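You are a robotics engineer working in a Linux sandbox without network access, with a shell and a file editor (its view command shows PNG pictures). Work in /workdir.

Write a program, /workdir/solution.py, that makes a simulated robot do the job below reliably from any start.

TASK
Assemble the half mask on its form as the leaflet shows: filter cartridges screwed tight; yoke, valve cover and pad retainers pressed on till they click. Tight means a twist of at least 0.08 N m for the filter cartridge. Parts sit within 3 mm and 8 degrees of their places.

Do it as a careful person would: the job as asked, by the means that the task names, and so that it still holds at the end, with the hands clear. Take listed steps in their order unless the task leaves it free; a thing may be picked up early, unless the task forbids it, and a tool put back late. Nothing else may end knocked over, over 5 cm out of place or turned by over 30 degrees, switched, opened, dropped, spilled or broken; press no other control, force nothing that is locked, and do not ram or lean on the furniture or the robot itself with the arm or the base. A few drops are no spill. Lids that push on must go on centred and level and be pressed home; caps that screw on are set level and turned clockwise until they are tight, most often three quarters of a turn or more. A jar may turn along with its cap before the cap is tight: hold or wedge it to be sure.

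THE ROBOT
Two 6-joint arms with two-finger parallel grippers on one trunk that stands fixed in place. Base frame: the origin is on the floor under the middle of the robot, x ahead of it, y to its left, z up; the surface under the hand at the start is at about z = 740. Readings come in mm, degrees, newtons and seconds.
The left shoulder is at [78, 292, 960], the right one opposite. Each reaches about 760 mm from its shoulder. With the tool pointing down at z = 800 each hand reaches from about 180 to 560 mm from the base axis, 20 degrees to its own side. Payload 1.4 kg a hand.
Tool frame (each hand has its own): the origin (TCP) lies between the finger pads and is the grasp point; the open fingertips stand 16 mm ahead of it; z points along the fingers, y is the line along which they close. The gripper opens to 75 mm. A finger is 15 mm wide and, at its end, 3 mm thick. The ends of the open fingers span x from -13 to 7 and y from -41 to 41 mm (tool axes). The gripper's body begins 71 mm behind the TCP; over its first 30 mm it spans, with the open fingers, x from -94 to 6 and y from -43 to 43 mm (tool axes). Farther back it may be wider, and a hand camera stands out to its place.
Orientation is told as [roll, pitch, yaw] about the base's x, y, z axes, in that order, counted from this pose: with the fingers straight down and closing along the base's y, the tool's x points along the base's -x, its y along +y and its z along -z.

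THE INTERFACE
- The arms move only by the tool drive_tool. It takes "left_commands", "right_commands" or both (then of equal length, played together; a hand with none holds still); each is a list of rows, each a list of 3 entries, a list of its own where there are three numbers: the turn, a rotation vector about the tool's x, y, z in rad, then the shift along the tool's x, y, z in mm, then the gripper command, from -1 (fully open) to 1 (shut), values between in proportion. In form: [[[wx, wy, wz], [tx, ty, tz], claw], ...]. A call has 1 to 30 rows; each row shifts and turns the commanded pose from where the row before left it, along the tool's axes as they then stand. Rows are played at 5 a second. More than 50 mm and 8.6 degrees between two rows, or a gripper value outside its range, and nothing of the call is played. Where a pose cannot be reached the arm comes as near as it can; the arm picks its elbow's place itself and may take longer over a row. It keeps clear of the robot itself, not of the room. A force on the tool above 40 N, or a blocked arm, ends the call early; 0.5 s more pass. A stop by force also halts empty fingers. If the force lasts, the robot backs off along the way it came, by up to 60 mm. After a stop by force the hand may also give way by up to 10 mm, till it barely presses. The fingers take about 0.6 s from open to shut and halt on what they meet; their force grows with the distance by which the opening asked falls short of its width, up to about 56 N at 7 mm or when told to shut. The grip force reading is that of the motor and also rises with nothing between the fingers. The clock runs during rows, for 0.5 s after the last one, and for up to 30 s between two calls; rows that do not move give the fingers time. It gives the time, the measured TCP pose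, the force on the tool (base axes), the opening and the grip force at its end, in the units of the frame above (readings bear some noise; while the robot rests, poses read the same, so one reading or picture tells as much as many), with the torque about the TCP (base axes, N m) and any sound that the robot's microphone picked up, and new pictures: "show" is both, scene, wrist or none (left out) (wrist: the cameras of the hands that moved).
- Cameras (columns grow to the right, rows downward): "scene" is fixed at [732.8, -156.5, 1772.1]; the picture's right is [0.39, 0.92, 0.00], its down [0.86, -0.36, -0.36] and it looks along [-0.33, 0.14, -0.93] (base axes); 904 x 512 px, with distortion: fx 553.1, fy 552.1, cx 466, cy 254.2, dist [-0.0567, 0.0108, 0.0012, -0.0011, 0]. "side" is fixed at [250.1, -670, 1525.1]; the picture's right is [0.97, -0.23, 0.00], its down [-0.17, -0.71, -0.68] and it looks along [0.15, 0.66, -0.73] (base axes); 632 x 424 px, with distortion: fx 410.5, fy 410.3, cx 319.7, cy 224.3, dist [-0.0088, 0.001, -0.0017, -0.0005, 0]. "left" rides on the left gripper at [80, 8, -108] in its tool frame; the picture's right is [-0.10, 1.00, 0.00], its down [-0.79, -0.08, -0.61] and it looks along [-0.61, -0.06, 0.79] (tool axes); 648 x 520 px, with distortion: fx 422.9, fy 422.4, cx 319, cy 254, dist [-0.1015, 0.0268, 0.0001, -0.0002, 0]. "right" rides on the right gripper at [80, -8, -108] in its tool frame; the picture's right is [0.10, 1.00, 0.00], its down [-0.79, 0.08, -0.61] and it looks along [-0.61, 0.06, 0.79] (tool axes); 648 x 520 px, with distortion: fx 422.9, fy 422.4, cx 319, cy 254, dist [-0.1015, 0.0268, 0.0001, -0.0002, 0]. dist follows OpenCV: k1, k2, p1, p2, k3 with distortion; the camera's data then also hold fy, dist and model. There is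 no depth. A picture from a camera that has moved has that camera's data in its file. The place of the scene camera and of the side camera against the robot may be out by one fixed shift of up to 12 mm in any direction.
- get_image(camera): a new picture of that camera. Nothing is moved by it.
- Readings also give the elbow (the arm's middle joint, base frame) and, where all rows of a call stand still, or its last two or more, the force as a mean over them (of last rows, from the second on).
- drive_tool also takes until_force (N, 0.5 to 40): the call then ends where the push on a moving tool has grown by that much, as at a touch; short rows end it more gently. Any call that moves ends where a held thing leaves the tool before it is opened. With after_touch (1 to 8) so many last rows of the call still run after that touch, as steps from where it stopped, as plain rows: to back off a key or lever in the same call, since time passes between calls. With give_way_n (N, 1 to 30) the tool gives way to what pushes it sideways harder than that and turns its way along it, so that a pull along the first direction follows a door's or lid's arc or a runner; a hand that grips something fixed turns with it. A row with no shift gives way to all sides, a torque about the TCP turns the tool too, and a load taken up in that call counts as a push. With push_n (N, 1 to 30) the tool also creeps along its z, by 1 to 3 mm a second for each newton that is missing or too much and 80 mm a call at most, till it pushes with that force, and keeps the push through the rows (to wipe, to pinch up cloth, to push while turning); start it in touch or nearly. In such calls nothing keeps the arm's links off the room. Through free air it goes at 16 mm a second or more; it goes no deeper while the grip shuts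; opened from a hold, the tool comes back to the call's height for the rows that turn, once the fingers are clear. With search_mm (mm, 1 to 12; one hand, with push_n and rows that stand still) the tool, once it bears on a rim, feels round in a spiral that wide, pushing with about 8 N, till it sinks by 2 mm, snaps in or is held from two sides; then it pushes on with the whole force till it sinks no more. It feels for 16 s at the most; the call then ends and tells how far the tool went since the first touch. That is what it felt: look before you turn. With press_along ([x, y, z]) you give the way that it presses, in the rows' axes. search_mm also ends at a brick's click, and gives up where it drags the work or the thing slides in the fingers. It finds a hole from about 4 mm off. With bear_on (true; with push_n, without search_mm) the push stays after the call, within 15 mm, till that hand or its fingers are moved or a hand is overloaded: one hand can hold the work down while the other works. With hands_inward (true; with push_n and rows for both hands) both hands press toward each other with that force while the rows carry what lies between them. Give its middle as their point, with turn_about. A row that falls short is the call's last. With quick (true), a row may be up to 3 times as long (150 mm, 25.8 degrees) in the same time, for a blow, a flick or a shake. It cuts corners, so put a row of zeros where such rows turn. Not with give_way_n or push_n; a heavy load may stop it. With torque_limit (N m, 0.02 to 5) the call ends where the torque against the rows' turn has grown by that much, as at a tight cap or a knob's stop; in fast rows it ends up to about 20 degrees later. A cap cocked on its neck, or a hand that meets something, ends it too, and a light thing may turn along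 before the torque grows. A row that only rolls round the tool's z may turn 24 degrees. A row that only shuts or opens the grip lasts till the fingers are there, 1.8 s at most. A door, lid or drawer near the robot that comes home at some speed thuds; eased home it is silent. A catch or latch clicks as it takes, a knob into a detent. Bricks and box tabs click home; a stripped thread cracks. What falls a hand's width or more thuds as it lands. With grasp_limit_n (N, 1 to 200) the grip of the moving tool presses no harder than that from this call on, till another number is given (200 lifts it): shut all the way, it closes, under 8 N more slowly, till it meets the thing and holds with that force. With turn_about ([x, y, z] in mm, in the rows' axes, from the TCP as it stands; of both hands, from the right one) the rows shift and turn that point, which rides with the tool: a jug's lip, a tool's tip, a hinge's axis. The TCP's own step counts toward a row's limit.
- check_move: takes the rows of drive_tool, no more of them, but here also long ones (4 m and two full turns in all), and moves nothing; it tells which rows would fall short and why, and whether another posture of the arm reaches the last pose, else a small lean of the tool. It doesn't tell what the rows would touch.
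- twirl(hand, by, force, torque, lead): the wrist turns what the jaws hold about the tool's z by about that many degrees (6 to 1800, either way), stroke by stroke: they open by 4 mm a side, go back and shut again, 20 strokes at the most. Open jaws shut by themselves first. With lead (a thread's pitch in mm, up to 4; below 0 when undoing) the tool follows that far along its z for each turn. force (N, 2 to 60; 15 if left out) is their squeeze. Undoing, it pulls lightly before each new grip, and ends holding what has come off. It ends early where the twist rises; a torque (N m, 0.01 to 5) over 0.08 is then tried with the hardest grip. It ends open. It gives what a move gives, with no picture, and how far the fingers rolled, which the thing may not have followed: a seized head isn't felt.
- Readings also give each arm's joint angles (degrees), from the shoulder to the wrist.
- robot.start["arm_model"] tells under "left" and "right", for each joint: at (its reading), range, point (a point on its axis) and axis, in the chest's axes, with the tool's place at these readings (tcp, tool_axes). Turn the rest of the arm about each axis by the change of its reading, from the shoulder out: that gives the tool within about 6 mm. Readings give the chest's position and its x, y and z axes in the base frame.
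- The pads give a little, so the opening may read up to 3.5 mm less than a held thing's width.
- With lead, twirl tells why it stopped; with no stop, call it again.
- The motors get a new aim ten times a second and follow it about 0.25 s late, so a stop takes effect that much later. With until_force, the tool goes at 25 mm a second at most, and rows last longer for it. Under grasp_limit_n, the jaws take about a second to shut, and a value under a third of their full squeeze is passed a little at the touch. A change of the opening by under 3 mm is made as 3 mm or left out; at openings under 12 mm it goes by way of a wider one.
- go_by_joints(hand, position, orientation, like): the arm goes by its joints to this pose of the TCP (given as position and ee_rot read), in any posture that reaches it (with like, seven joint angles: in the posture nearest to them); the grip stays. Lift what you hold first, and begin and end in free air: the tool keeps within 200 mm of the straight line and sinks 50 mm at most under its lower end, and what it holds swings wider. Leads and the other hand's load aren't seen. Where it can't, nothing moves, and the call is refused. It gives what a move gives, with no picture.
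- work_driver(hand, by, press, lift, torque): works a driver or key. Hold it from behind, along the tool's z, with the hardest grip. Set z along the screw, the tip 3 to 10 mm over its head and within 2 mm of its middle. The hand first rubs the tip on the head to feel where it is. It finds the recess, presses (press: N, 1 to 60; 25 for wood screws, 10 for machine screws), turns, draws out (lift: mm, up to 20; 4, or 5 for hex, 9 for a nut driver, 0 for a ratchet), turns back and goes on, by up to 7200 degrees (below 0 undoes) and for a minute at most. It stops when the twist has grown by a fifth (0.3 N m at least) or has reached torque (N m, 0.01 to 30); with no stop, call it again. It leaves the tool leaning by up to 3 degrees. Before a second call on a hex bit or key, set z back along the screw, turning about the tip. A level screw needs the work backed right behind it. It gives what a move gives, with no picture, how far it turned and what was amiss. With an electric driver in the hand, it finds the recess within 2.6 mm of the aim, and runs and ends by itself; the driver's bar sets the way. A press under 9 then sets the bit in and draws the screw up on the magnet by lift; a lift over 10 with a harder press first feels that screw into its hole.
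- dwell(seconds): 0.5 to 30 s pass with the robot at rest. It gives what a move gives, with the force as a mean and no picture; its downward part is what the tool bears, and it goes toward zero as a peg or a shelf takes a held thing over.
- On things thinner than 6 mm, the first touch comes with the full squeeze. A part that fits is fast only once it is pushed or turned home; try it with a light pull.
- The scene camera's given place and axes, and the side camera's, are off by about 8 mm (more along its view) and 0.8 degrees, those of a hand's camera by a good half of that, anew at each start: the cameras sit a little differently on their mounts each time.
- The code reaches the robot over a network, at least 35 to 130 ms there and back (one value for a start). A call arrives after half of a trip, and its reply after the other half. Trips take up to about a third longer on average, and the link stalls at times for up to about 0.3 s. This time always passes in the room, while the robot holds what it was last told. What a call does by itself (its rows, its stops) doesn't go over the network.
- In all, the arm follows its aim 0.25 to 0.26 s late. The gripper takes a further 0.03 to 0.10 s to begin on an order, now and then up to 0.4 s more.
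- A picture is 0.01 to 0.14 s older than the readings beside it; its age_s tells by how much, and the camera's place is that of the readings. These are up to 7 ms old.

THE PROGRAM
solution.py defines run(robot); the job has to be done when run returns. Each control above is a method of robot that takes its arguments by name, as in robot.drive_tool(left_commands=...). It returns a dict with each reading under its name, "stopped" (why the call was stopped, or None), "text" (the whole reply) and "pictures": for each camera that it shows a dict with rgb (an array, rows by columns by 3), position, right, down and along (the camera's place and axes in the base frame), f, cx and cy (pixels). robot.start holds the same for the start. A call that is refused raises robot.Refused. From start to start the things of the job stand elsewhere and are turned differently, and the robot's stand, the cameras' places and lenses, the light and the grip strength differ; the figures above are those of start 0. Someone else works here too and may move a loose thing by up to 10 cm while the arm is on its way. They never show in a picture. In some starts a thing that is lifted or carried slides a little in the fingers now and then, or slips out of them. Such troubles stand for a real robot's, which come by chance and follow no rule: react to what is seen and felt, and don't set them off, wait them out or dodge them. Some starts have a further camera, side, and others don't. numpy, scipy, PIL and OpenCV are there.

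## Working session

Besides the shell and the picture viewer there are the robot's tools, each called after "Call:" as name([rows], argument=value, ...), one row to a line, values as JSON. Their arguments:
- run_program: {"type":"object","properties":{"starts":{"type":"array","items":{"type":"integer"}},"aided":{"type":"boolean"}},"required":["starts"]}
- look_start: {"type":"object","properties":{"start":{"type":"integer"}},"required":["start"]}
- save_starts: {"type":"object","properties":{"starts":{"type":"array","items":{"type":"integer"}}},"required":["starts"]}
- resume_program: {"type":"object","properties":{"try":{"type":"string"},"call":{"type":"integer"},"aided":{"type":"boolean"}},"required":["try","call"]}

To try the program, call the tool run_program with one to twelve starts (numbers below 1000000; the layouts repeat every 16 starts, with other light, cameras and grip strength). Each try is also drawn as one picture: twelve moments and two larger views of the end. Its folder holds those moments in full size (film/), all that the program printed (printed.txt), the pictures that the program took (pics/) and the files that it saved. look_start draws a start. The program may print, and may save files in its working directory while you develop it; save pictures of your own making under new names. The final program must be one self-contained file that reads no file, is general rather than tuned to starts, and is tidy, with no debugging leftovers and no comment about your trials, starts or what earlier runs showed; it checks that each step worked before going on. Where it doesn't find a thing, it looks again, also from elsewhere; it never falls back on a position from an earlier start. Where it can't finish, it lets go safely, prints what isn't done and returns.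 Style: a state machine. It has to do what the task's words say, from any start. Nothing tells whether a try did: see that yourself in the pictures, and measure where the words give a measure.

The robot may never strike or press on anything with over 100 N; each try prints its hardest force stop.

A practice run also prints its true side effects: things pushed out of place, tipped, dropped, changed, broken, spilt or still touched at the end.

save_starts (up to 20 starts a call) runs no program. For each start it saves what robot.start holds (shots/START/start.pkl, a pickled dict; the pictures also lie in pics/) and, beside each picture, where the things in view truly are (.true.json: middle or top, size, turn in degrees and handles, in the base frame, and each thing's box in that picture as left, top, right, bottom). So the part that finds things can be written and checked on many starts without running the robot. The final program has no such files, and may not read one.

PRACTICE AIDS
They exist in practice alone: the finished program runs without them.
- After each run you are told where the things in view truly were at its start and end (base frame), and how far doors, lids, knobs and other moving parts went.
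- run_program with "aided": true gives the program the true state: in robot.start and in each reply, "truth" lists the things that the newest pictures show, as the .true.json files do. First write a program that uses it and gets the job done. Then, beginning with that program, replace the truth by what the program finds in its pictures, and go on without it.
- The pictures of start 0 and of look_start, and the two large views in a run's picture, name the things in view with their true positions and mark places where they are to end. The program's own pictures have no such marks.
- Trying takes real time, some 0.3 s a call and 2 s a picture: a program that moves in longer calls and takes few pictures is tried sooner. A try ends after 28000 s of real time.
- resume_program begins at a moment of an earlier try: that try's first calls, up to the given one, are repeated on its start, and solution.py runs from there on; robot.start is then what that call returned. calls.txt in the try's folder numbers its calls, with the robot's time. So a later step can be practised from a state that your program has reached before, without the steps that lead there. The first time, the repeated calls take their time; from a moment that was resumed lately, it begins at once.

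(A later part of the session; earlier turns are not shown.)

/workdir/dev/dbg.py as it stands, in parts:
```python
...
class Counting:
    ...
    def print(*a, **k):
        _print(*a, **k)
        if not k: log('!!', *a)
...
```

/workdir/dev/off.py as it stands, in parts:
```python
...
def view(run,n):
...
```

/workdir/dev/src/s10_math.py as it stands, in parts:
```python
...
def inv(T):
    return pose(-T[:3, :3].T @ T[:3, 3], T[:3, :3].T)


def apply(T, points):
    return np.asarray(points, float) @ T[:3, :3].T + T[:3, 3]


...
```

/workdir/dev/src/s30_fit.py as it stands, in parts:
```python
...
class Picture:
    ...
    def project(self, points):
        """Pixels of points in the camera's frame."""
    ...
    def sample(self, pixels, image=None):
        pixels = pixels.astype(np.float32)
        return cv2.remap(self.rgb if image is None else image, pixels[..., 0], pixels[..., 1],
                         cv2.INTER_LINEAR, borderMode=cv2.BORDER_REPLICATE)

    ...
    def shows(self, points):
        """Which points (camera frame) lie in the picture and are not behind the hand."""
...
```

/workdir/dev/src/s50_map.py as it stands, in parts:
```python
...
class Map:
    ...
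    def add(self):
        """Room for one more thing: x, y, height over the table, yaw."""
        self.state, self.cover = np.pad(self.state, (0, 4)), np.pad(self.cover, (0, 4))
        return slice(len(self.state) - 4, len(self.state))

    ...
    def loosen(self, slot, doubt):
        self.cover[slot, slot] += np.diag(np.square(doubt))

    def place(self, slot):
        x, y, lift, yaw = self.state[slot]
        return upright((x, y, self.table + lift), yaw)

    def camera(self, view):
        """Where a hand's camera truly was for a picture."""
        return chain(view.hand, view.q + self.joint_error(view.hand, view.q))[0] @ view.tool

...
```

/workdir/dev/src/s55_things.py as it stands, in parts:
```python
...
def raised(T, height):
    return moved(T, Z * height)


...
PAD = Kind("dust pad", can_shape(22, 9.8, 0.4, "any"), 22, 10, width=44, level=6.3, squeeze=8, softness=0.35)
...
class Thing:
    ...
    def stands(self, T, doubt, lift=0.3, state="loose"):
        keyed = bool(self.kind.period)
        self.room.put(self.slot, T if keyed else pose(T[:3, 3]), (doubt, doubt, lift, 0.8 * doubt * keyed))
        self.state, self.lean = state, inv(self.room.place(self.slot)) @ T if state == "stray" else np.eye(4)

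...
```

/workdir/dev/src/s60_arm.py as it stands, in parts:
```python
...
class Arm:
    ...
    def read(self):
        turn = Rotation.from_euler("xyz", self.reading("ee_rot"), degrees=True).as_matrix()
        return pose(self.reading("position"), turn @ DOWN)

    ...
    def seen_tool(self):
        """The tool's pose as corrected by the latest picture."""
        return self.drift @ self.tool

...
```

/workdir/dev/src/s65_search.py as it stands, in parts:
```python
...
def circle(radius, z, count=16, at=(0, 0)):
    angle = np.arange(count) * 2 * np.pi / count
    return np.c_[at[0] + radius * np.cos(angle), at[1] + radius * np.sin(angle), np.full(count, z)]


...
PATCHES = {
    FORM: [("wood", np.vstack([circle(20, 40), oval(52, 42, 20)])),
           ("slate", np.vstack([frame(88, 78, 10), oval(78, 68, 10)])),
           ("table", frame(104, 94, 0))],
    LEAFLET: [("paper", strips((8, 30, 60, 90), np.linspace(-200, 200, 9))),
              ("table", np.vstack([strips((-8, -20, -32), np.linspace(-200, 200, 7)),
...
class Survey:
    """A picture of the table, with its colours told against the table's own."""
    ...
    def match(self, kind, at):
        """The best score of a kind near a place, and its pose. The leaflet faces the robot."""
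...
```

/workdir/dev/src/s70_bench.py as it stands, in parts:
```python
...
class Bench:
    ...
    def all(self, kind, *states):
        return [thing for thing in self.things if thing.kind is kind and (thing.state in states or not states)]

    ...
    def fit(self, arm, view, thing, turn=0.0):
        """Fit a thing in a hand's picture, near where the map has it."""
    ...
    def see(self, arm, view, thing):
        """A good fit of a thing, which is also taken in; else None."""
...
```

Call:
run_program(starts=[215,216,217,218,219,220,221,222,223,224,225,226])

```text
start 215: the program ran to its end; ended at 1606 s after 1020 calls; force stops 0; side effects: none; picture: runs/066_start215/film.png
truly, at the start (base frame, mm): mask facepiece middle [614.0, 17.0, 773.0], turned 180.0 degrees; inlet valve middle [453.0, 62.0, 748.0], turned -72.0 degrees; inlet valve middle [404.0, -163.0, 748.0], turned -98.0 degrees; outlet valve middle [460.0, 116.0, 748.0], turned -98.0 degrees; dust pad middle [378.0, -573.0, 745.0], turned 83.0 degrees; dust pad middle [476.0, -323.0, 745.0], turned 143.0 degrees; valve cover middle [387.0, 79.0, 752.0], turned -154.0 degrees; strap yoke middle [710.0, 213.0, 746.0], turned 143.0 degrees; filter cartridge middle [431.0, -15.0, 758.0], turned -99.0 degrees; pad retainer middle [395.0, -411.0, 747.0], turned 106.0 degrees; filter cartridge middle [388.0, -266.0, 758.0], turned 74.0 degrees; pad retainer middle [653.0, -435.0, 747.0], turned 107.0 degrees
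truly, at the end (base frame, mm): mask facepiece middle [554.0, -170.0, 783.0], turned -91.0 degrees; inlet valve middle [556.0, -210.0, 820.0], turned -100.0 degrees; inlet valve middle [557.0, -130.0, 820.0], turned -99.0 degrees; outlet valve middle [514.0, -170.0, 820.0], turned -128.0 degrees; dust pad middle [557.0, -130.0, 844.0], turned 144.0 degrees; dust pad middle [555.0, -210.0, 844.0], turned 158.0 degrees; valve cover middle [514.0, -169.0, 821.0], turned -175.0 degrees; strap yoke middle [595.0, -170.0, 808.0], turned 89.0 degrees; filter cartridge middle [556.0, -130.0, 826.0], turned 66.0 degrees; pad retainer middle [556.0, -130.0, 845.0], turned 141.0 degrees; filter cartridge middle [555.0, -210.0, 826.0], turned -102.0 degrees; pad retainer middle [555.0, -210.0, 845.0], turned 137.0 degrees
OFFER: the facepiece slipped out of the fingers
The valve cover is not on its seat.
OFFER: the dust pad does not go on

start 216: the program ran to its end; ended at 1387 s after 886 calls; force stops 0; side effects: none; picture: runs/066_start216/film.png
truly, at the start (base frame, mm): mask facepiece middle [717.0, 336.0, 773.0], turned 65.0 degrees; inlet valve middle [597.0, 337.0, 748.0], turned 170.0 degrees; inlet valve middle [557.0, -199.0, 748.0], turned -86.0 degrees; outlet valve middle [520.0, 314.0, 748.0], turned 155.0 degrees; dust pad middle [486.0, -162.0, 745.0], turned -86.0 degrees; dust pad middle [337.0, -211.0, 745.0], turned 47.0 degrees; valve cover middle [532.0, 428.0, 752.0], turned -58.0 degrees; strap yoke middle [228.0, 97.0, 746.0], turned -140.0 degrees; filter cartridge middle [392.0, -98.0, 758.0], turned -154.0 degrees; pad retainer middle [418.0, -362.0, 747.0], turned 50.0 degrees; filter cartridge middle [375.0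, -3.0, 758.0], turned -35.0 degrees; pad retainer middle [716.0, -327.0, 747.0], turned -121.0 degrees
truly, at the end (base frame, mm): mask facepiece middle [554.0, -20.0, 783.0], turned -90.0 degrees; inlet valve middle [557.0, 20.0, 820.0], turned 118.0 degrees; inlet valve middle [556.0, -59.0, 820.0], turned -73.0 degrees; outlet valve middle [515.0, -19.0, 820.0], turned 125.0 degrees; dust pad middle [556.0, -59.0, 844.0], turned -78.0 degrees; dust pad middle [557.0, 20.0, 844.0], turned 71.0 degrees; valve cover middle [514.0, -20.0, 821.0], turned -113.0 degrees; strap yoke middle [595.0, -20.0, 808.0], turned 90.0 degrees; filter cartridge middle [556.0, -60.0, 826.0], turned 3.0 degrees; pad retainer middle [557.0, 20.0, 845.0], turned 88.0 degrees; filter cartridge middle [557.0, 20.0, 826.0], turned 120.0 degrees; pad retainer middle [556.0, -60.0, 845.0], turned -104.0 degrees; yellow wedge middle [493.0, -609.0, 753.0], turned 180.0 degrees

start 217: the program ran to its end; ended at 1721 s after 933 calls; force stops 0; side effects: none; picture: runs/066_start217/film.png
truly, at the start (base frame, mm): mask facepiece middle [576.0, 127.0, 773.0], turned -68.0 degrees; inlet valve middle [415.0, 144.0, 748.0], turned -125.0 degrees; inlet valve middle [480.0, 15.0, 748.0], turned -25.0 degrees; outlet valve middle [540.0, 243.0, 748.0], turned -43.0 degrees; dust pad middle [637.0, -426.0, 745.0], turned -122.0 degrees; dust pad middle [410.0, -184.0, 745.0], turned -63.0 degrees; valve cover middle [451.0, 266.0, 752.0], turned 53.0 degrees; strap yoke middle [569.0, 324.0, 746.0], turned 25.0 degrees; filter cartridge middle [345.0, -32.0, 758.0], turned 30.0 degrees; pad retainer middle [612.0, -332.0, 747.0], turned -14.0 degrees;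 filter cartridge middle [461.0, -284.0, 758.0], turned 167.0 degrees; pad retainer middle [501.0, -478.0, 747.0], turned 121.0 degrees; yellow wedge middle [493.0, -709.0, 753.0], turned 180.0 degrees
truly, at the end (base frame, mm): mask facepiece middle [554.0, -120.0, 783.0], turned -91.0 degrees; inlet valve middle [555.0, -160.0, 820.0], turned -162.0 degrees; inlet valve middle [557.0, -81.0, 820.0], turned -37.0 degrees; dust pad middle [556.0, -161.0, 844.0], turned -87.0 degrees; dust pad middle [556.0, -81.0, 844.0], turned -62.0 degrees; valve cover middle [514.0, -119.0, 821.0], turned -72.0 degrees; strap yoke middle [595.0, -121.0, 808.0], turned -91.0 degrees; filter cartridge middle [555.0, -160.0, 826.0], turned 170.0 degrees; pad retainer middle [612.0, -332.0, 747.0], turned -14.0 degrees; filter cartridge middle [557.0, -80.0, 826.0], turned 6.0 degrees; pad retainer middle [501.0, -478.0, 747.0], turned 121.0 degrees
OFFER: a pose is out of reach
FETCH: the valve cover is not where it was
OFFER: the dust pad slipped out of the fingers
DRAG: the dust pad seems to be out of reach
DRAG: the dust pad seems to be out of reach
DRAG: the dust pad seems to be out of reach
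DRAG: the dust pad seems to be out of reach
Not done: the dust pad is not fitted.
Not done: the retainer is not fitted.
Not done: the retainer is not fitted.

start 218: the program ran to its end; ended at 1341 s after 846 calls; force stops 0; side effects: none; picture: runs/066_start218/film.png
truly, at the start (base frame, mm): mask facepiece middle [548.0, 155.0, 773.0], turned 33.0 degrees; inlet valve middle [468.0, 276.0, 748.0], turned -82.0 degrees; inlet valve middle [350.0, -117.0, 748.0], turned 149.0 degrees; outlet valve middle [413.0, 226.0, 748.0], turned -16.0 degrees; dust pad middle [664.0, -327.0, 745.0], turned -9.0 degrees; dust pad middle [437.0, -296.0, 745.0], turned 98.0 degrees; valve cover middle [333.0, 145.0, 752.0], turned -115.0 degrees; strap yoke middle [623.0, 300.0, 746.0], turned -36.0 degrees; filter cartridge middle [438.0, -179.0, 758.0], turned -155.0 degrees; pad retainer middle [431.0, -397.0, 747.0], turned 144.0 degrees; filter cartridge middle [438.0, -76.0, 758.0], turned 24.0 degrees; pad retainer middle [451.0, -537.0, 747.0], turned 179.0 degrees; yellow wedge middle [493.0, -659.0, 753.0], turned 180.0 degrees; red wedge middle [475.0, -772.0, 753.0], turned -3.0 degrees; red wedge middle [590.0, -659.0, 753.0], turned 0.0 degrees
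truly, at the end (base frame, mm): mask facepiece middle [554.0, -70.0, 783.0], turned -91.0 degrees; inlet valve middle [556.0, -110.0, 820.0], turned -145.0 degrees; inlet valve middle [557.0, -31.0, 820.0], turned 143.0 degrees; outlet valve middle [515.0, -70.0, 820.0], turned -38.0 degrees; dust pad middle [555.0, -109.0, 844.0], turned 12.0 degrees; dust pad middle [557.0, -31.0, 844.0], turned 128.0 degrees; valve cover middle [514.0, -69.0, 821.0], turned -152.0 degrees; strap yoke middle [595.0, -71.0, 808.0], turned -91.0 degrees; filter cartridge middle [557.0, -30.0, 826.0], turned 34.0 degrees; pad retainer middle [555.0, -110.0, 845.0], turned 178.0 degrees; filter cartridge middle [555.0, -110.0, 826.0], turned -151.0 degrees; pad retainer middle [557.0, -30.0, 845.0], turned -124.0 degrees; yellow wedge middle [493.0, -659.0, 753.0], turned 180.0 degrees

start 219: the program ran to its end; ended at 1253 s after 815 calls; force stops 0; side effects: none; picture: runs/066_start219/film.png
truly, at the start (base frame, mm): mask facepiece middle [697.0, 179.0, 773.0], turned 113.0 degrees; inlet valve middle [464.0, 195.0, 748.0], turned 40.0 degrees; inlet valve middle [630.0, 49.0, 748.0], turned -33.0 degrees; outlet valve middle [475.0, -31.0, 748.0], turned -152.0 degrees; dust pad middle [378.0, -490.0, 745.0], turned -99.0 degrees; dust pad middle [677.0, -515.0, 745.0], turned -138.0 degrees; valve cover middle [370.0, -96.0, 752.0], turned -88.0 degrees; strap yoke middle [448.0, 79.0, 746.0], turned 14.0 degrees; filter cartridge middle [369.0, -586.0, 758.0], turned -81.0 degrees; pad retainer middle [400.0, -281.0, 747.0], turned 78.0 degrees; filter cartridge middle [517.0, -492.0, 758.0], turned -83.0 degrees; pad retainer middle [543.0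, -342.0, 747.0], turned 27.0 degrees
truly, at the end (base frame, mm): mask facepiece middle [554.0, -170.0, 783.0], turned -91.0 degrees; inlet valve middle [557.0, -131.0, 820.0], turned -78.0 degrees; outlet valve middle [514.0, -170.0, 820.0], turned -174.0 degrees; dust pad middle [556.0, -131.0, 844.0], turned -50.0 degrees; dust pad middle [555.0, -210.0, 844.0], turned -160.0 degrees; valve cover middle [514.0, -170.0, 821.0], turned -109.0 degrees; strap yoke middle [595.0, -171.0, 808.0], turned 89.0 degrees; filter cartridge middle [555.0, -210.0, 826.0], turned 144.0 degrees; pad retainer middle [555.0, -210.0, 845.0], turned 88.0 degrees; filter cartridge middle [557.0, -130.0, 826.0], turned 136.0 degrees; pad retainer middle [557.0, -130.0, 845.0], turned 46.0 degrees
FETCH: the outlet valve is not where it was

start 220: the program ran to its end; ended at 1433 s after 941 calls; force stops 1, the hardest at 40 N; side effects: none; picture: runs/066_start220/film.png
truly, at the start (base frame, mm): mask facepiece middle [552.0, 253.0, 773.0], turned -40.0 degrees; inlet valve middle [388.0, 46.0, 748.0], turned 1.0 degrees; inlet valve middle [426.0, -7.0, 748.0], turned 156.0 degrees; outlet valve middle [329.0, 108.0, 748.0], turned 19.0 degrees; dust pad middle [688.0, -477.0, 745.0], turned -120.0 degrees; dust pad middle [654.0, -345.0, 745.0], turned -113.0 degrees; valve cover middle [462.0, 119.0, 752.0], turned -8.0 degrees; strap yoke middle [604.0, 414.0, 746.0], turned -9.0 degrees; filter cartridge middle [606.0, -200.0, 758.0], turned 12.0 degrees; pad retainer middle [501.0, -189.0, 747.0], turned -158.0 degrees; filter cartridge middle [310.0, -245.0, 758.0], turned -3.0 degrees; pad retainer middle [573.0, -332.0, 747.0], turned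 -176.0 degrees; yellow wedge middle [493.0, -609.0, 753.0], turned 180.0 degrees; red wedge middle [475.0, -722.0, 753.0], turned -3.0 degrees; red wedge middle [590.0, -609.0, 753.0], turned 0.0 degrees
truly, at the end (base frame, mm): mask facepiece middle [554.0, -20.0, 783.0], turned -91.0 degrees; inlet valve middle [557.0, 19.0, 820.0], turned 17.0 degrees; inlet valve middle [557.0, -60.0, 820.0], turned 158.0 degrees; outlet valve middle [515.0, -20.0, 820.0], turned -12.0 degrees; dust pad middle [556.0, -61.0, 844.0], turned -75.0 degrees; dust pad middle [558.0, 19.0, 844.0], turned -37.0 degrees; valve cover middle [514.0, -20.0, 821.0], turned -16.0 degrees; strap yoke middle [595.0, -21.0, 808.0], turned -90.0 degrees; filter cartridge middle [557.0, 20.0, 826.0], turned -150.0 degrees; pad retainer middle [556.0, -60.0, 845.0], turned -153.0 degrees; filter cartridge middle [556.0, -60.0, 826.0], turned 150.0 degrees; pad retainer middle [557.0, 20.0, 845.0], turned -151.0 degrees; yellow wedge middle [493.0, -609.0, 753.0], turned 180.0 degrees
OFFER: a pose is out of reach
OFFER: a pose is out of reach

start 221: the program ran to its end; ended at 1267 s after 864 calls; force stops 0; side effects: none; picture: runs/066_start221/film.png
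truly, at the start (base frame, mm): mask facepiece middle [603.0, 138.0, 773.0], turned 111.0 degrees; inlet valve middle [397.0, 166.0, 748.0], turned -103.0 degrees; inlet valve middle [299.0, 114.0, 748.0], turned 46.0 degrees; outlet valve middle [570.0, 252.0, 748.0], turned 147.0 degrees; dust pad middle [366.0, -353.0, 745.0], turned -71.0 degrees; dust pad middle [470.0, -385.0, 745.0], turned 20.0 degrees; valve cover middle [501.0, 351.0, 752.0], turned -121.0 degrees; strap yoke middle [463.0, 45.0, 746.0], turned -118.0 degrees; filter cartridge middle [465.0, -238.0, 758.0], turned -53.0 degrees; pad retainer middle [308.0, -182.0, 747.0], turned 152.0 degrees; filter cartridge middle [375.0, -34.0, 758.0], turned 165.0 degrees; pad retainer middle [624.0, -316.0, 747.0], turned 80.0 degrees
truly, at the end (base frame, mm): mask facepiece middle [554.0, -70.0, 783.0], turned -91.0 degrees; inlet valve middle [556.0, -110.0, 820.0], turned -142.0 degrees; inlet valve middle [557.0, -31.0, 820.0], turned 14.0 degrees; outlet valve middle [514.0, -70.0, 820.0], turned 113.0 degrees; dust pad middle [556.0, -111.0, 844.0], turned -35.0 degrees; dust pad middle [557.0, -31.0, 844.0], turned 60.0 degrees; valve cover middle [514.0, -69.0, 821.0], turned -167.0 degrees; strap yoke middle [595.0, -71.0, 808.0], turned -91.0 degrees; filter cartridge middle [555.0, -110.0, 826.0], turned 120.0 degrees; pad retainer middle [555.0, -110.0, 845.0], turned 137.0 degrees; filter cartridge middle [557.0, -30.0, 826.0], turned -27.0 degrees; pad retainer middle [557.0, -30.0, 845.0], turned 104.0 degrees; yellow wedge middle [493.0, -659.0, 753.0], turned 180.0 degrees

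start 222: the program ran to its end; ended at 1462 s after 999 calls; force stops 0; side effects: none; picture: runs/066_start222/film.png
truly, at the start (base frame, mm): mask facepiece middle [381.0, 169.0, 773.0], turned -22.0 degrees; inlet valve middle [516.0, 225.0, 748.0], turned -171.0 degrees; inlet valve middle [560.0, -41.0, 748.0], turned -68.0 degrees; outlet valve middle [695.0, 475.0, 748.0], turned 32.0 degrees; dust pad middle [495.0, -74.0, 745.0], turned 173.0 degrees; dust pad middle [244.0, -157.0, 745.0], turned -17.0 degrees; valve cover middle [544.0, 394.0, 752.0], turned 111.0 degrees; strap yoke middle [533.0, 314.0, 746.0], turned -23.0 degrees; filter cartridge middle [474.0, -226.0, 758.0], turned -111.0 degrees; pad retainer middle [335.0, -117.0, 747.0], turned 58.0 degrees; filter cartridge middle [741.0, -185.0, 758.0], turned -122.0 degrees; pad retainer middle [336.0, -309.0, 747.0], turned -28.0 degrees; yellow wedge middle [493.0, -509.0, 753.0], turned 180.0 degrees; red wedge middle [475.0, -622.0, 753.0], turned -3.0 degrees; red wedge middle [590.0, -509.0, 753.0], turned 0.0 degrees; purple wedge middle [608.0, -623.0, 753.0], turned 177.0 degrees
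truly, at the end (base frame, mm): mask facepiece middle [554.0, 80.0, 783.0], turned -91.0 degrees; inlet valve middle [557.0, 120.0, 820.0], turned -180.0 degrees; inlet valve middle [556.0, 40.0, 820.0], turned -67.0 degrees; outlet valve middle [515.0, 80.0, 820.0], turned 25.0 degrees; dust pad middle [557.0, 119.0, 844.0], turned -167.0 degrees; dust pad middle [557.0, 40.0, 844.0], turned 49.0 degrees; valve cover middle [514.0, 81.0, 821.0], turned 76.0 degrees; strap yoke middle [595.0, 79.0, 808.0], turned -91.0 degrees; filter cartridge middle [556.0, 40.0, 826.0], turned 68.0 degrees; pad retainer middle [557.0, 120.0, 845.0], turned 93.0 degrees; filter cartridge middle [557.0, 120.0, 826.0], turned 135.0 degrees; pad retainer middle [556.0, 40.0, 845.0], turned 72.0 degrees; yellow wedge middle [493.0, -509.0, 753.0], turned 180.0 degrees; red wedge middle [475.0, -622.0, 753.0], turned -3.0 degrees; red wedge middle [590.0, -509.0, 753.0], turned 0.0 degrees
FETCH: the yoke is not where it was
The yoke is not on its seat.

start 223: the program ran to its end; ended at 1352 s after 859 calls; force stops 0; side effects: none; picture: runs/066_start223/film.png
truly, at the start (base frame, mm): mask facepiece middle [318.0, -46.0, 773.0], turned 35.0 degrees; inlet valve middle [733.0, 323.0, 748.0], turned -65.0 degrees; inlet valve middle [470.0, 241.0, 748.0], turned 160.0 degrees; outlet valve middle [496.0, 116.0, 748.0], turned -102.0 degrees; dust pad middle [503.0, -476.0, 745.0], turned -107.0 degrees; dust pad middle [619.0, -178.0, 745.0], turned -67.0 degrees; valve cover middle [678.0, 16.0, 752.0], turned 29.0 degrees; strap yoke middle [370.0, 209.0, 746.0], turned 169.0 degrees; filter cartridge middle [744.0, -292.0, 758.0], turned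 -34.0 degrees; pad retainer middle [479.0, -184.0, 747.0], turned -32.0 degrees; filter cartridge middle [379.0, -254.0, 758.0], turned -136.0 degrees; pad retainer middle [415.0, -356.0, 747.0], turned -65.0 degrees
truly, at the end (base frame, mm): mask facepiece middle [554.0, -20.0, 783.0], turned -91.0 degrees; inlet valve middle [556.0, -60.0, 820.0], turned -125.0 degrees; inlet valve middle [557.0, 19.0, 820.0], turned 138.0 degrees; outlet valve middle [515.0, -20.0, 820.0], turned -120.0 degrees; dust pad middle [557.0, 19.0, 844.0], turned -46.0 degrees; dust pad middle [555.0, -61.0, 844.0], turned -53.0 degrees; valve cover middle [514.0, -20.0, 821.0], turned 21.0 degrees; strap yoke middle [595.0, -21.0, 808.0], turned 89.0 degrees; filter cartridge middle [555.0, -60.0, 826.0], turned 145.0 degrees; pad retainer middle [557.0, 20.0, 845.0], turned -7.0 degrees; filter cartridge middle [557.0, 20.0, 826.0], turned 71.0 degrees; pad retainer middle [555.0, -60.0, 845.0], turned -34.0 degrees; yellow wedge middle [493.0, -609.0, 753.0], turned 180.0 degrees

start 224: the program ran to its end; ended at 1425 s after 842 calls; force stops 0; side effects: none; picture: runs/066_start224/film.png
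truly, at the start (base frame, mm): mask facepiece middle [590.0, 153.0, 773.0], turned -89.0 degrees; inlet valve middle [447.0, 154.0, 748.0], turned 134.0 degrees; inlet valve middle [475.0, 327.0, 748.0], turned -105.0 degrees; outlet valve middle [601.0, 333.0, 748.0], turned -16.0 degrees; dust pad middle [479.0, -238.0, 745.0], turned -161.0 degrees; dust pad middle [655.0, -242.0, 745.0], turned -26.0 degrees; valve cover middle [478.0, 404.0, 752.0], turned -105.0 degrees; strap yoke middle [436.0, 254.0, 746.0], turned 157.0 degrees; filter cartridge middle [302.0, 35.0, 758.0], turned 129.0 degrees; pad retainer middle [370.0, -372.0, 747.0], turned -13.0 degrees; filter cartridge middle [317.0, -79.0, 758.0], turned 15.0 degrees; pad retainer middle [554.0, -184.0, 747.0], turned 179.0 degrees; yellow wedge middle [493.0, -609.0, 753.0], turned 180.0 degrees; red wedge middle [475.0, -722.0, 753.0], turned -3.0 degrees; red wedge middle [590.0, -609.0, 753.0], turned 0.0 degrees
truly, at the end (base frame, mm): mask facepiece middle [554.0, -20.0, 783.0], turned -91.0 degrees; inlet valve middle [555.0, -60.0, 820.0], turned 109.0 degrees; inlet valve middle [557.0, 20.0, 820.0], turned -141.0 degrees; outlet valve middle [515.0, -19.0, 820.0], turned -53.0 degrees; dust pad middle [557.0, 20.0, 844.0], turned -133.0 degrees; dust pad middle [555.0, -60.0, 844.0], turned -6.0 degrees; valve cover middle [514.0, -20.0, 821.0], turned -161.0 degrees; strap yoke middle [595.0, -21.0, 808.0], turned 87.0 degrees; filter cartridge middle [557.0, 20.0, 826.0], turned -73.0 degrees; pad retainer middle [556.0, -60.0, 845.0], turned 23.0 degrees; filter cartridge middle [556.0, -60.0, 826.0], turned 165.0 degrees; pad retainer middle [557.0, 20.0, 845.0], turned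 -156.0 degrees; yellow wedge middle [493.0, -609.0, 753.0], turned 180.0 degrees
OFFER: the cartridge slipped out of the fingers

start 225: the program ran to its end; ended at 1241 s after 804 calls; force stops 0; side effects: none; picture: runs/066_start225/film.png
truly, at the start (base frame, mm): mask facepiece middle [506.0, 289.0, 773.0], turned -43.0 degrees; inlet valve middle [543.0, 38.0, 748.0], turned -155.0 degrees; inlet valve middle [643.0, -25.0, 748.0], turned -124.0 degrees; outlet valve middle [573.0, 127.0, 748.0], turned -45.0 degrees; dust pad middle [560.0, -311.0, 745.0], turned -152.0 degrees; dust pad middle [270.0, -260.0, 745.0], turned -14.0 degrees; valve cover middle [272.0, 78.0, 752.0], turned -111.0 degrees; strap yoke middle [624.0, 222.0, 746.0], turned -95.0 degrees; filter cartridge middle [457.0, -241.0, 758.0], turned -162.0 degrees; pad retainer middle [462.0, -346.0, 747.0], turned 83.0 degrees; filter cartridge middle [359.0, -166.0, 758.0], turned -68.0 degrees; pad retainer middle [465.0, -464.0, 747.0], turned -10.0 degrees
truly, at the end (base frame, mm): mask facepiece middle [554.0, -120.0, 783.0], turned -91.0 degrees; inlet valve middle [555.0, -160.0, 820.0], turned 180.0 degrees; inlet valve middle [558.0, -81.0, 820.0], turned -105.0 degrees; outlet valve middle [515.0, -120.0, 820.0], turned -69.0 degrees; dust pad middle [557.0, -81.0, 844.0], turned -127.0 degrees; dust pad middle [555.0, -160.0, 844.0], turned 80.0 degrees; valve cover middle [514.0, -119.0, 821.0], turned -151.0 degrees; strap yoke middle [595.0, -121.0, 808.0], turned -91.0 degrees; filter cartridge middle [557.0, -80.0, 826.0], turned 8.0 degrees; pad retainer middle [555.0, -160.0, 845.0], turned 103.0 degrees; filter cartridge middle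 [555.0, -160.0, 826.0], turned 91.0 degrees; pad retainer middle [557.0, -80.0, 845.0], turned 29.0 degrees

start 226: the program ran to its end; ended at 1249 s after 783 calls; force stops 0; side effects: none; picture: runs/066_start226/film.png
truly, at the start (base frame, mm): mask facepiece middle [633.0, 300.0, 773.0], turned 149.0 degrees; inlet valve middle [327.0, 161.0, 748.0], turned -161.0 degrees; inlet valve middle [446.0, 60.0, 748.0], turned 131.0 degrees; outlet valve middle [335.0, -32.0, 748.0], turned -93.0 degrees; dust pad middle [288.0, -360.0, 745.0], turned -158.0 degrees; dust pad middle [359.0, -157.0, 745.0], turned -48.0 degrees; valve cover middle [373.0, 268.0, 752.0], turned 112.0 degrees; strap yoke middle [429.0, -10.0, 746.0], turned -168.0 degrees; filter cartridge middle [326.0, -487.0, 758.0], turned -140.0 degrees; pad retainer middle [625.0, -466.0, 747.0], turned -179.0 degrees; filter cartridge middle [360.0, -580.0, 758.0], turned -178.0 degrees; pad retainer middle [575.0, -328.0, 747.0], turned 55.0 degrees
truly, at the end (base frame, mm): mask facepiece middle [554.0, -120.0, 783.0], turned -91.0 degrees; inlet valve middle [556.0, -160.0, 820.0], turned 147.0 degrees; inlet valve middle [557.0, -80.0, 820.0], turned 103.0 degrees; outlet valve middle [514.0, -119.0, 820.0], turned -124.0 degrees; dust pad middle [556.0, -160.0, 844.0], turned -84.0 degrees; dust pad middle [557.0, -79.0, 844.0], turned -60.0 degrees; valve cover middle [514.0, -119.0, 821.0], turned 19.0 degrees; strap yoke middle [595.0, -121.0, 808.0], turned -91.0 degrees; filter cartridge middle [556.0, -160.0, 826.0], turned 89.0 degrees; pad retainer middle [556.0, -160.0, 845.0], turned -149.0 degrees; filter cartridge middle [557.0, -80.0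, 826.0], turned 70.0 degrees; pad retainer middle [557.0, -80.0, 845.0], turned 80.0 degrees
```

```bash
cd /workdir/runs/066_start217; ls; tail -150 calls.txt | cut -c1-200 | head -80
```

```text
calls.txt
film
film.png
pics
printed.txt
solution.py
784 1292.5 s go_by_joints
785 1293.3 s go_by_joints
786 1294.1 s go_by_joints
787 1294.9 s go_by_joints
788 1294.9 s get_image
789 1297.3 s drive_tool
790 1297.3 s get_image
791 1299.9 s drive_tool
792 1300.7 s go_by_joints
793 1301.5 s go_by_joints
794 1301.5 s get_image
795 1303.8 s drive_tool
796 1303.9 s get_image
797 1306.6 s drive_tool
798 1307.5 s go_by_joints
799 1308.3 s go_by_joints
800 1309.5 s go_by_joints
801 1310.8 s drive_tool
802 1313.8 s drive_tool
803 1319.2 s drive_tool
804 1319.2 s get_image
805 1323.6 s drive_tool
806 1327.6 s drive_tool
807 1327.7 s get_image
808 1328.4 s get_image
809 1332.7 s drive_tool
810 1334.2 s drive_tool
811 1338.5 s drive_tool
812 1338.5 s get_image
813 1340.1 s drive_tool
814 1342.7 s drive_tool
815 1342.7 s get_image
816 1349.3 s drive_tool
817 1352.3 s drive_tool
818 1352.5 s get_image
819 1362.5 s drive_tool
820 1365.5 s drive_tool
821 1370.5 s drive_tool
822 1370.6 s get_image
823 1374.9 s drive_tool
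824 1378.9 s drive_tool
825 1379.0 s get_image
826 1379.8 s get_image
827 1384.4 s drive_tool
828 1385.5 s drive_tool
829 1388.7 s drive_tool
830 1388.8 s get_image
831 1398.3 s drive_tool
832 1399.5 s drive_tool
833 1404.5 s drive_tool
834 1404.5 s get_image
835 1406.1 s drive_tool
836 1408.9 s drive_tool
837 1408.9 s get_image
838 1414.4 s drive_tool
839 1415.5 s drive_tool
840 1419.7 s drive_tool
841 1419.8 s get_image
842 1426.4 s drive_tool
843 1432.0 s drive_tool
844 1432.1 s get_image
845 1441.0 s drive_tool
846 1447.0 s drive_tool
847 1447.0 s get_image
848 1451.3 s drive_tool
849 1455.2 s drive_tool
850 1455.3 s get_image
851 1456.0 s get_image
852 1460.5 s drive_tool
853 1461.7 s drive_tool
854 1465.0 s drive_tool
855 1465.1 s get_image
856 1470.7 s drive_tool
857 1473.8 s drive_tool
858 1473.9 s get_image
859 1479.5 s drive_tool
860 1480.9 s drive_tool
861 1485.9 s drive_tool
862 1486.0 s get_image
863 1492.8 s drive_tool
```

View /workdir/runs/066_start217/film.png

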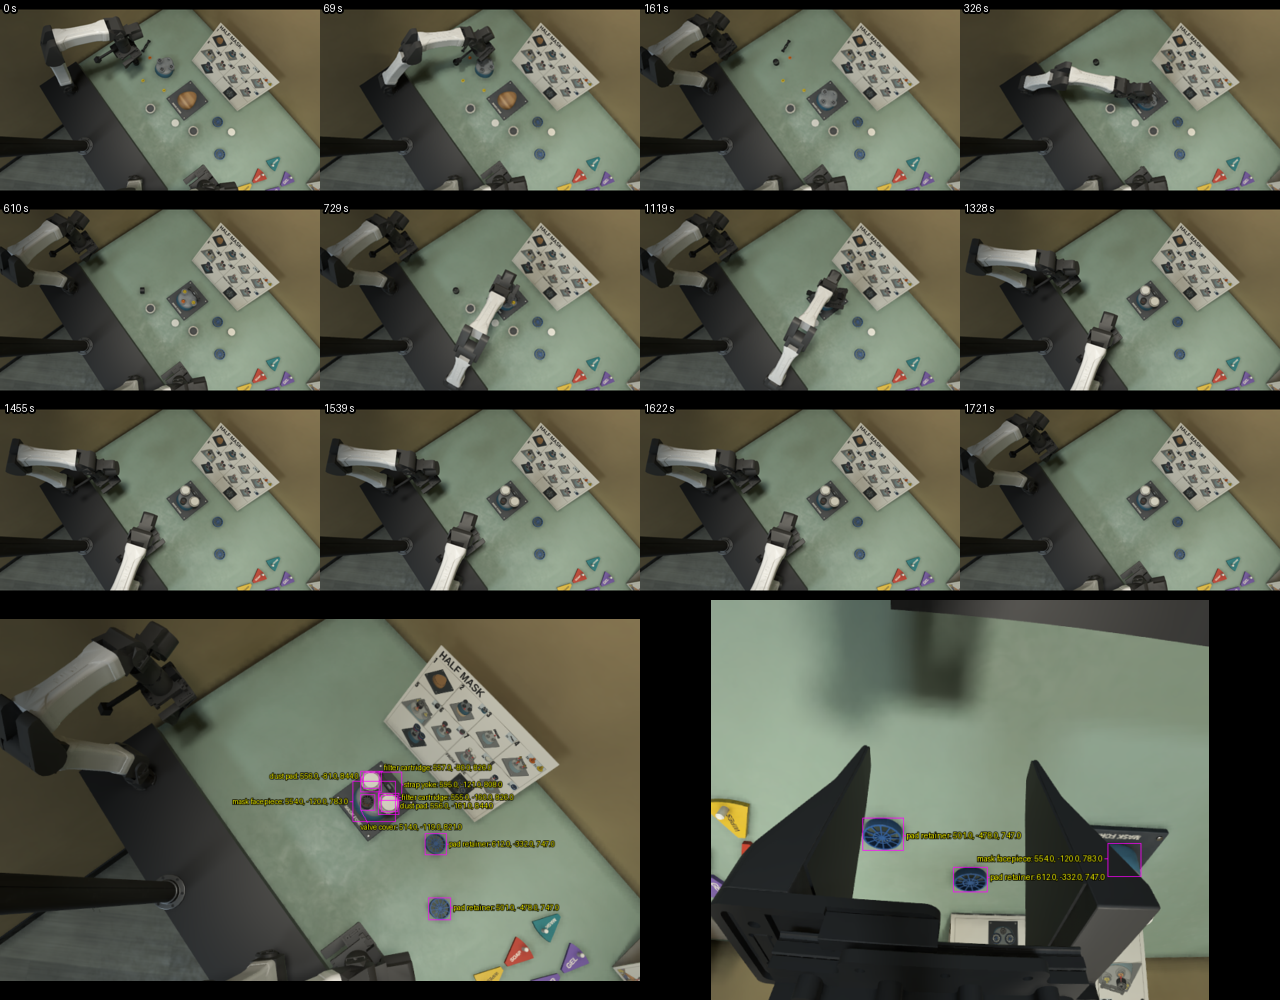

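```bash
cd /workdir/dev
cat > fp1.py <<'E'
# false positives: measure the next parts on empty seats
from off import *
import re
def seats_of(job):
    b=job.bench; used=set()
    for s in job.seats:
        if s.base.part is None: continue
        c=[t for t in b.all(s.kind,'fixed') if t not in used and np.linalg.norm(t.place[:3,3]-s.place[:3,3])<12]
        if c: s.part=c[0]; used.add(c[0])
res={}
for run in sys.argv[1:]:
    L=open('/workdir/runs/%s/log.txt'%run).read().split('\n'); last=None; ns=[]
    for l in L:
        m=re.match(r'\s+v(\d+) see',l)
        if m: last=int(m.group(1))
        if l.startswith('   measure') and 'None' not in l: ns.append(last)
    for n in [2,5]+ns:
        b,a,v=view(run,n); job=v.job; seats_of(job)
        todo=[k for k,s in enumerate(job.seats) if s.part is None][:2]
        for k in todo:
            b,a,v=view(run,n); job=v.job; seats_of(job); s=job.seats[k]
            if s.base.part is None: continue
            c=b.all(s.kind,'loose','missing')
            if not c: continue
            s.part=c[0]
            s.base.part.loosen(.5,.2); s.part.stands(raised(s.place,s.rest/2),1.5,1+s.rest/2,'fixed')
            base=b.see(a,v,s.base.part); f=b.fit(a,v,s.part)
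            lie=inv(base.T@s.local)@f.T if base else None
            res.setdefault(s.kind.name,[]).append((f.score,f.count,getattr(f,'surprise',0),run,n,None if lie is None else lie[:3,3].round(1)))
for k,r in res.items():
    r.sort(key=lambda x:-x[0]); print(k,len(r)); 
    for x in r[:4]: print('    %.2f n%d sur %.1f'%x[:3],*x[3:])
E
time python fp1.py 065_start204 065_start205 065_start206 065_start207 065_start210
```

```text
facepiece 10
    0.30 n577 sur 6.1 065_start204 2 [-16.1  -0.7 -11.3]
    0.29 n613 sur 3.3 065_start210 2 [ 4.1 -7.7  6. ]
    0.26 n534 sur 4.9 065_start205 2 [ 5.6 -5.8 10.3]
    0.25 n548 sur 3.3 065_start207 2 [ -1.8 -11.    6.8]
yoke 5
    0.47 n146 sur 4.3 065_start204 16 [  0.9   5.9 -10.2]
    0.33 n286 sur 0.5 065_start205 17 [-0.4 -0.9  2.1]
    0.32 n296 sur 0.7 065_start207 19 [ 2.  -1.2  1.7]
    0.24 n252 sur 0.7 065_start210 20 [ 1.5 -1.2  2.1]
outlet valve 15
    0.57 n27 sur 1.6 065_start210 28 [ 1.  -3.2 -2.4]
    0.52 n37 sur 0.8 065_start205 17 [-0.5 -0.4  0.2]
    0.50 n27 sur 1.8 065_start206 23 [ 0.8  3.  -4. ]
    0.50 n37 sur 0.1 065_start204 16 [ 0.4 -0.6 -0.7]
inlet valve 25
    0.62 n20 sur 0.7 065_start210 39 [1.  1.3 1.1]
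    0.61 n54 sur 1.3 065_start205 26 [-1.6  2.5  2.5]
    0.60 n28 sur 0.8 065_start204 44 [1.  1.5 2.4]
    0.57 n38 sur 1.6 065_start210 28 [-1.3  2.7  1.5]
valve cover 10
    0.35 n143 sur 5.1 065_start206 63 [  1.7 -10.5   9.5]
    0.34 n149 sur 3.9 065_start205 49 [2.2 7.9 7.4]
    0.33 n153 sur 2.6 065_start205 57 [ 5.2 -0.7  5.3]
    0.31 n162 sur 2.4 065_start204 66 [-0.9 -1.3 -4.2]
cartridge 36
    0.40 n143 sur 2.0 065_start204 96 [-4.2  1.3  7.9]
    0.40 n151 sur 2.6 065_start205 89 [-4.8  1.3  4.5]
    0.39 n325 sur 4.6 065_start204 90 [-3.9 10.4 -4.6]
    0.36 n165 sur 5.6 065_start206 100 None
dust pad 36
    0.93 n45 sur 3.7 065_start205 107 [-3.7 -3.6 -3.5]
    0.92 n54 sur 3.0 065_start206 116 [-4.  -3.3 -3.4]
    0.92 n68 sur 2.8 065_start207 131 [-4.2 -2.2 -4.5]
    0.91 n68 sur 3.2 065_start204 112 [-4.3 -2.3 -4.2]
retainer 25
    0.42 n204 sur 3.5 065_start204 138 [-3.   1.  -5.5]
    0.40 n228 sur 2.5 065_start205 115 [-1.2 -2.4 -4.4]
    0.38 n194 sur 4.0 065_start206 125 [-4.7 -3.6 -5.5]
    0.36 n207 sur 3.2 065_start206 134 [ 0.6  2.  -6.6]
real	3m46.994s
user	3m41.392s
sys	0m7.167s
```

```bash
cd /workdir/dev; cat > fp2.py <<'E'
import glob,re,numpy as np,collections
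R=collections.defaultdict(list)
for f in sorted(glob.glob('/workdir/runs/06[25]_*/log.txt')+glob.glob('/workdir/runs/059_*/log.txt')):
    L=open(f).read().split('\n')
    for i,l in enumerate(L):
        m=re.match(r'   measure (.*?) (\[.*\]|None)',l)
        if m:
            s=re.search(r'v(\d+) see .* s ([\d.]+) n (\d+) sur ([\d.]+)',L[i-1])
            lie=None if m.group(2)=='None' else np.array(m.group(2)[1:-1].split(),float)
            R[m.group(1)].append((float(s.group(2)),int(s.group(3)),lie,f.split('/')[3],s.group(1)))
for k,r in R.items():
    ok=[x for x in r if x[2] is not None]; s=np.array([x[0] for x in ok]); z=np.array([x[2][2] for x in ok]); a=np.array([np.hypot(*x[2][:2]) for x in ok])
    print(k,len(r),len(ok),'score',np.percentile(s,[0,3,10,50]).round(2),'n',np.percentile([x[1] for x in ok],[0,10,50]),'z',np.percentile(z,[0,3,50,97,100]).round(1),'aside',np.percentile(a,[50,97,100]).round(1))
    if 'let valve' in k or 'pad' in k:
        for x in sorted(ok,key=lambda x:x[0])[:5]: print('     ',x)
E
python fp2.py
```

```text
facepiece 35 35 score [0.72 0.72 0.73 0.79] n [548.  583.6 602. ] z [-0.   0.3  0.9  1.3  1.3] aside [0.7 1.3 1.5]
yoke 69 69 score [0.7  0.72 0.75 0.81] n [196.  218.4 257. ] z [-0.5 -0.4  0.7  1.5  1.6] aside [0.3 0.8 1.2]
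outlet valve 35 35 score [0.57 0.58 0.71 0.78] n [37. 40. 44.] z [-0.6 -0.4  0.   0.4  1.2] aside [0.9 2.1 2.5]
      (0.57, 57, array([ 1.95,  0.73, -0.36]), '062_start172', '045')
      (0.58, 61, array([ 1.6 , -1.95,  1.25]), '059_start148', '045')
      (0.67, 64, array([ 1.92,  0.2 , -0.45]), '065_start210', '039')
      (0.71, 58, array([ 1.78,  0.02, -0.56]), '062_start178', '044')
      (0.72, 45, array([ 0.94,  0.08, -0.13]), '059_start144', '036')
inlet valve 76 72 score [0.58 0.6  0.65 0.77] n [20. 42. 46.] z [-0.4 -0.2  0.4  0.8  2.7] aside [0.6 1.2 2.3]
      (0.58, 64, array([0.14, 0.91, 0.29]), '059_start157', '089')
      (0.6, 67, array([ 0.24, -0.23,  0.51]), '062_start177', '074')
      (0.6, 64, array([ 0.38, -0.46,  0.58]), '065_start205', '057')
      (0.61, 69, array([ 0.1 , -0.  ,  0.47]), '062_start174', '050')
      (0.62, 66, array([1.18, 0.37, 2.72]), '059_start145', '068')
valve cover 70 69 score [0.55 0.58 0.62 0.78] n [133.  153.8 161. ] z [-1.7 -1.  -0.   1.9  2. ] aside [0.6 2.1 3.3]
cartridge 140 139 score [0.74 0.77 0.81 0.87] n [299. 322. 337.] z [-3.3 -1.1  3.5  6.6  6.7] aside [0.2 2.  3.3]
dust pad 76 73 score [0.57 0.58 0.6  0.75] n [50. 77. 81.] z [-1.3 -1.  -0.6 -0.1  8.2] aside [1.3 2.1 3.8]
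      (0.57, 105, array([ 1.36,  0.86, -0.15]), '059_start157', '150')
      (0.58, 105, array([ 1.36,  0.65, -0.15]), '062_start191', '138')
      (0.58, 87, array([ 0.51,  1.21, -0.5 ]), '065_start195', '136')
      (0.6, 79, array([ 0.44,  0.32, -0.51]), '059_start147', '139')
      (0.6, 81, array([ 1.42,  0.32, -0.39]), '059_start154', '122')
retainer 140 136 score [0.71 0.74 0.77 0.82] n [285. 298. 306.] z [-1.6 -1.3  0.1  1.2  1.4] aside [0.2 0.6 0.7]
```

```bash
cd /workdir/dev; cat > fp3.py <<'E'
# paint at the middle of a valve / pad on its seat, filled and empty
from off import *
import re
def seats_of(job):
    b=job.bench; used=set()
    for s in job.seats:
        if s.base.part is None: continue
        c=[t for t in b.all(s.kind,'fixed') if t not in used and np.linalg.norm(t.place[:3,3]-s.place[:3,3])<12]
        if c: s.part=c[0]; used.add(c[0])
res={}
for run in sys.argv[1:]:
    L=open('/workdir/runs/%s/log.txt'%run).read().split('\n'); last=None; ns=[]
    for l in L:
        m=re.match(r'\s+v(\d+) see',l)
        if m: last=int(m.group(1))
        if l.startswith('   measure') and 'None' not in l: ns.append((last,l[11:].split(' [')[0]))
    for j,(n,name) in enumerate(ns):
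        if name in ('yoke','retainer') and ns[j-1][1]!=name: continue
        if name=='cartridge' and j+1<len(ns) and ns[j+1][1]==name or name in('retainer','valve cover','facepiece'): continue
        b,a,v=view(run,n); job=v.job; seats_of(job)
        sv=None
        for s in job.seats:
            if not s.kind.softness or s.base.part is None or (s.kind is PAD)!=(name in('cartridge','dust pad')): continue
            T=inv(a.seen_tool()@v.tool)@s.place
            pts=apply(T,[(0,0,z) for z in (9,11,13)] if s.kind is not PAD else circle(8,10,6))
            if not v.shows(pts).all(): continue
            r,g,bl=np.log(v.sample(v.project(pts)[None])[0]+4).mean(0)
            if sv is None: v.pose=b.room.camera(v); sv=Survey(v,b.room.table)
            paint,P=PATCHES[s.kind][0]; P=apply(T,P)
            res.setdefault((s.kind.name,s.part is not None),[]).append(((r-bl)/2,(r+g+bl)/3-np.log(np.percentile(v.rgb,90)),v.sample(v.project(P)[None],sv.paints[paint]).mean()))
for k,r in sorted(res.items()):
    print(k,len(r),*[np.percentile(c,[0,10,50,90,100]) for c in np.array(r).T])
E
time python fp3.py $(cd ../runs; ls -d 065_* 062_*)
```

```text
('dust pad', False) 60 [-0.07 -0.03  0.03  0.08  0.11] [-1.55 -1.19 -0.61 -0.39 -0.27] [0.   0.01 0.11 0.28 0.35]
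('dust pad', True) 68 [-0.04 -0.01  0.03  0.09  0.11] [-0.69 -0.47 -0.24  0.25  0.3 ] [0.   0.03 0.25 0.81 0.93]
('inlet valve', False) 104 [-0.12 -0.08 -0.02  0.03  0.08] [-2.44 -1.37 -0.88 -0.45 -0.19] [0. 0. 0. 0. 0.]
('inlet valve', True) 73 [0.68 0.72 0.81 0.89 0.99] [-1.52 -1.2  -0.9  -0.71 -0.34] [0.   0.03 0.11 0.3  0.41]
('outlet valve', True) 65 [0.   0.72 0.84 0.92 1.  ] [-1.69 -1.42 -1.01 -0.75 -0.61] [0.   0.01 0.13 0.4  0.52]
real	2m16.651s
user	2m12.097s
sys	0m5.233s
```

```bash
cd /workdir/dev; python - <<'E'
s=open('fp3.py').read()
a=s.index("            r,g,bl=np.log"); b=s.index("for k,r in sorted")
s=s[:a]+'''            middle, rim = (np.median(np.log(v.sample(v.project(apply(T, ring))[None])[0] + 4),0) for ring in (circle(0.25*s.kind.radius, 9.8), circle(s.kind.radius + 2.4, 3.8)))
            d=middle-rim
            res.setdefault((s.kind.name,s.part is not None),[]).append((d[0]-d[2],d.mean()))
            if s.kind is PAD and (d.mean()>-0.2)!=(s.part is not None) or s.kind is not PAD and (d[0]-d[2]>.6)!=(s.part is not None): print(run,n,name,s.kind.name,s.part is not None,d)
'''+s[b:]
open('fp3.py','w').write(s)
E
time python fp3.py $(cd ../runs; ls -d 065_* 062_* 059_*)
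```

```text
059_start144 95 cartridge dust pad False [-0.04 -0.04 -0.06]
059_start144 95 cartridge dust pad False [-0.12 -0.11 -0.08]
059_start146 111 cartridge dust pad False [-0.25 -0.22 -0.12]
059_start147 130 dust pad dust pad False [-0.03 -0.03 -0.03]
059_start148 120 cartridge dust pad False [-0.05 -0.02 -0.01]
059_start152 117 cartridge dust pad False [-0.04 -0.03  0.02]
059_start153 116 dust pad dust pad False [ 0.01  0.01 -0.01]
059_start156 106 cartridge dust pad False [-0.06 -0.04 -0.01]
059_start156 114 dust pad dust pad False [-0.04 -0.04 -0.06]
059_start159 127 cartridge dust pad False [0.11 0.11 0.11]
059_start159 127 cartridge dust pad False [-0.12 -0.11 -0.11]
059_start159 155 dust pad dust pad False [-0.12 -0.21 -0.14]
062_start172 116 cartridge dust pad False [-0.08 -0.05 -0.01]
062_start173 115 dust pad dust pad False [-0.02  0.03  0.1 ]
062_start174 130 dust pad dust pad False [-0.13 -0.25 -0.17]
062_start177 131 dust pad dust pad False [-0.09 -0.07 -0.02]
062_start178 122 dust pad dust pad False [0.02 0.01 0.  ]
062_start179 132 dust pad dust pad False [-0.    0.    0.02]
062_start180 115 cartridge dust pad False [-0.01 -0.01 -0.01]
062_start183 113 cartridge dust pad False [-0.14 -0.12 -0.05]
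062_start184 123 cartridge dust pad False [-0.04 -0.    0.01]
062_start184 123 cartridge dust pad False [0.1  0.09 0.06]
065_start195 128 dust pad dust pad False [0.02 0.01 0.01]
065_start204 112 cartridge dust pad False [-0.05 -0.05 -0.03]
065_start204 128 dust pad dust pad False [-0.23 -0.22 -0.14]
065_start205 107 cartridge dust pad False [0.04 0.02 0.05]
065_start205 115 dust pad dust pad False [-0.12 -0.11 -0.08]
065_start206 116 cartridge dust pad False [-0.01  0.01  0.1 ]
065_start207 131 cartridge dust pad False [-0.03 -0.01  0.02]
065_start207 143 dust pad dust pad False [-0.2  -0.2  -0.16]
065_start208 101 inlet valve outlet valve True [-0.05 -0.17 -0.22]
065_start208 124 cartridge dust pad False [-0.04 -0.02  0.02]
065_start212 109 cartridge dust pad False [-0.06 -0.07 -0.08]
065_start213 80 inlet valve outlet valve True [ 0.03 -0.06 -0.05]
065_start213 81 inlet valve outlet valve True [-0.03 -0.07 -0.08]
065_start213 115 cartridge dust pad False [0.01 0.04 0.13]
065_start214 109 dust pad dust pad False [-0.13 -0.17 -0.06]
('dust pad', False) 88 [-0.19 -0.13 -0.05  0.02  0.09] [-1.08 -0.87 -0.3   0.01  0.11]
('dust pad', True) 104 [-0.08 -0.04 -0.    0.02  0.07] [-0.02  0.01  0.06  0.18  0.41]
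('inlet valve', False) 157 [-0.2  -0.1  -0.06  0.07  0.26] [-1.61 -0.83 -0.59  0.14  0.64]
('inlet valve', True) 106 [1.1  1.53 1.66 1.77 1.9 ] [-0.85 -0.68 -0.29 -0.2  -0.13]
('outlet valve', False) 4 [-0.04 -0.    0.11  0.14  0.14] [-1.17 -1.12 -1.02 -0.75 -0.63]
('outlet valve', True) 97 [0.05 1.51 1.74 1.87 2.14] [-1.09 -0.9  -0.45 -0.23  0.04]
real	2m12.917s
user	2m9.043s
sys	0m4.666s
```

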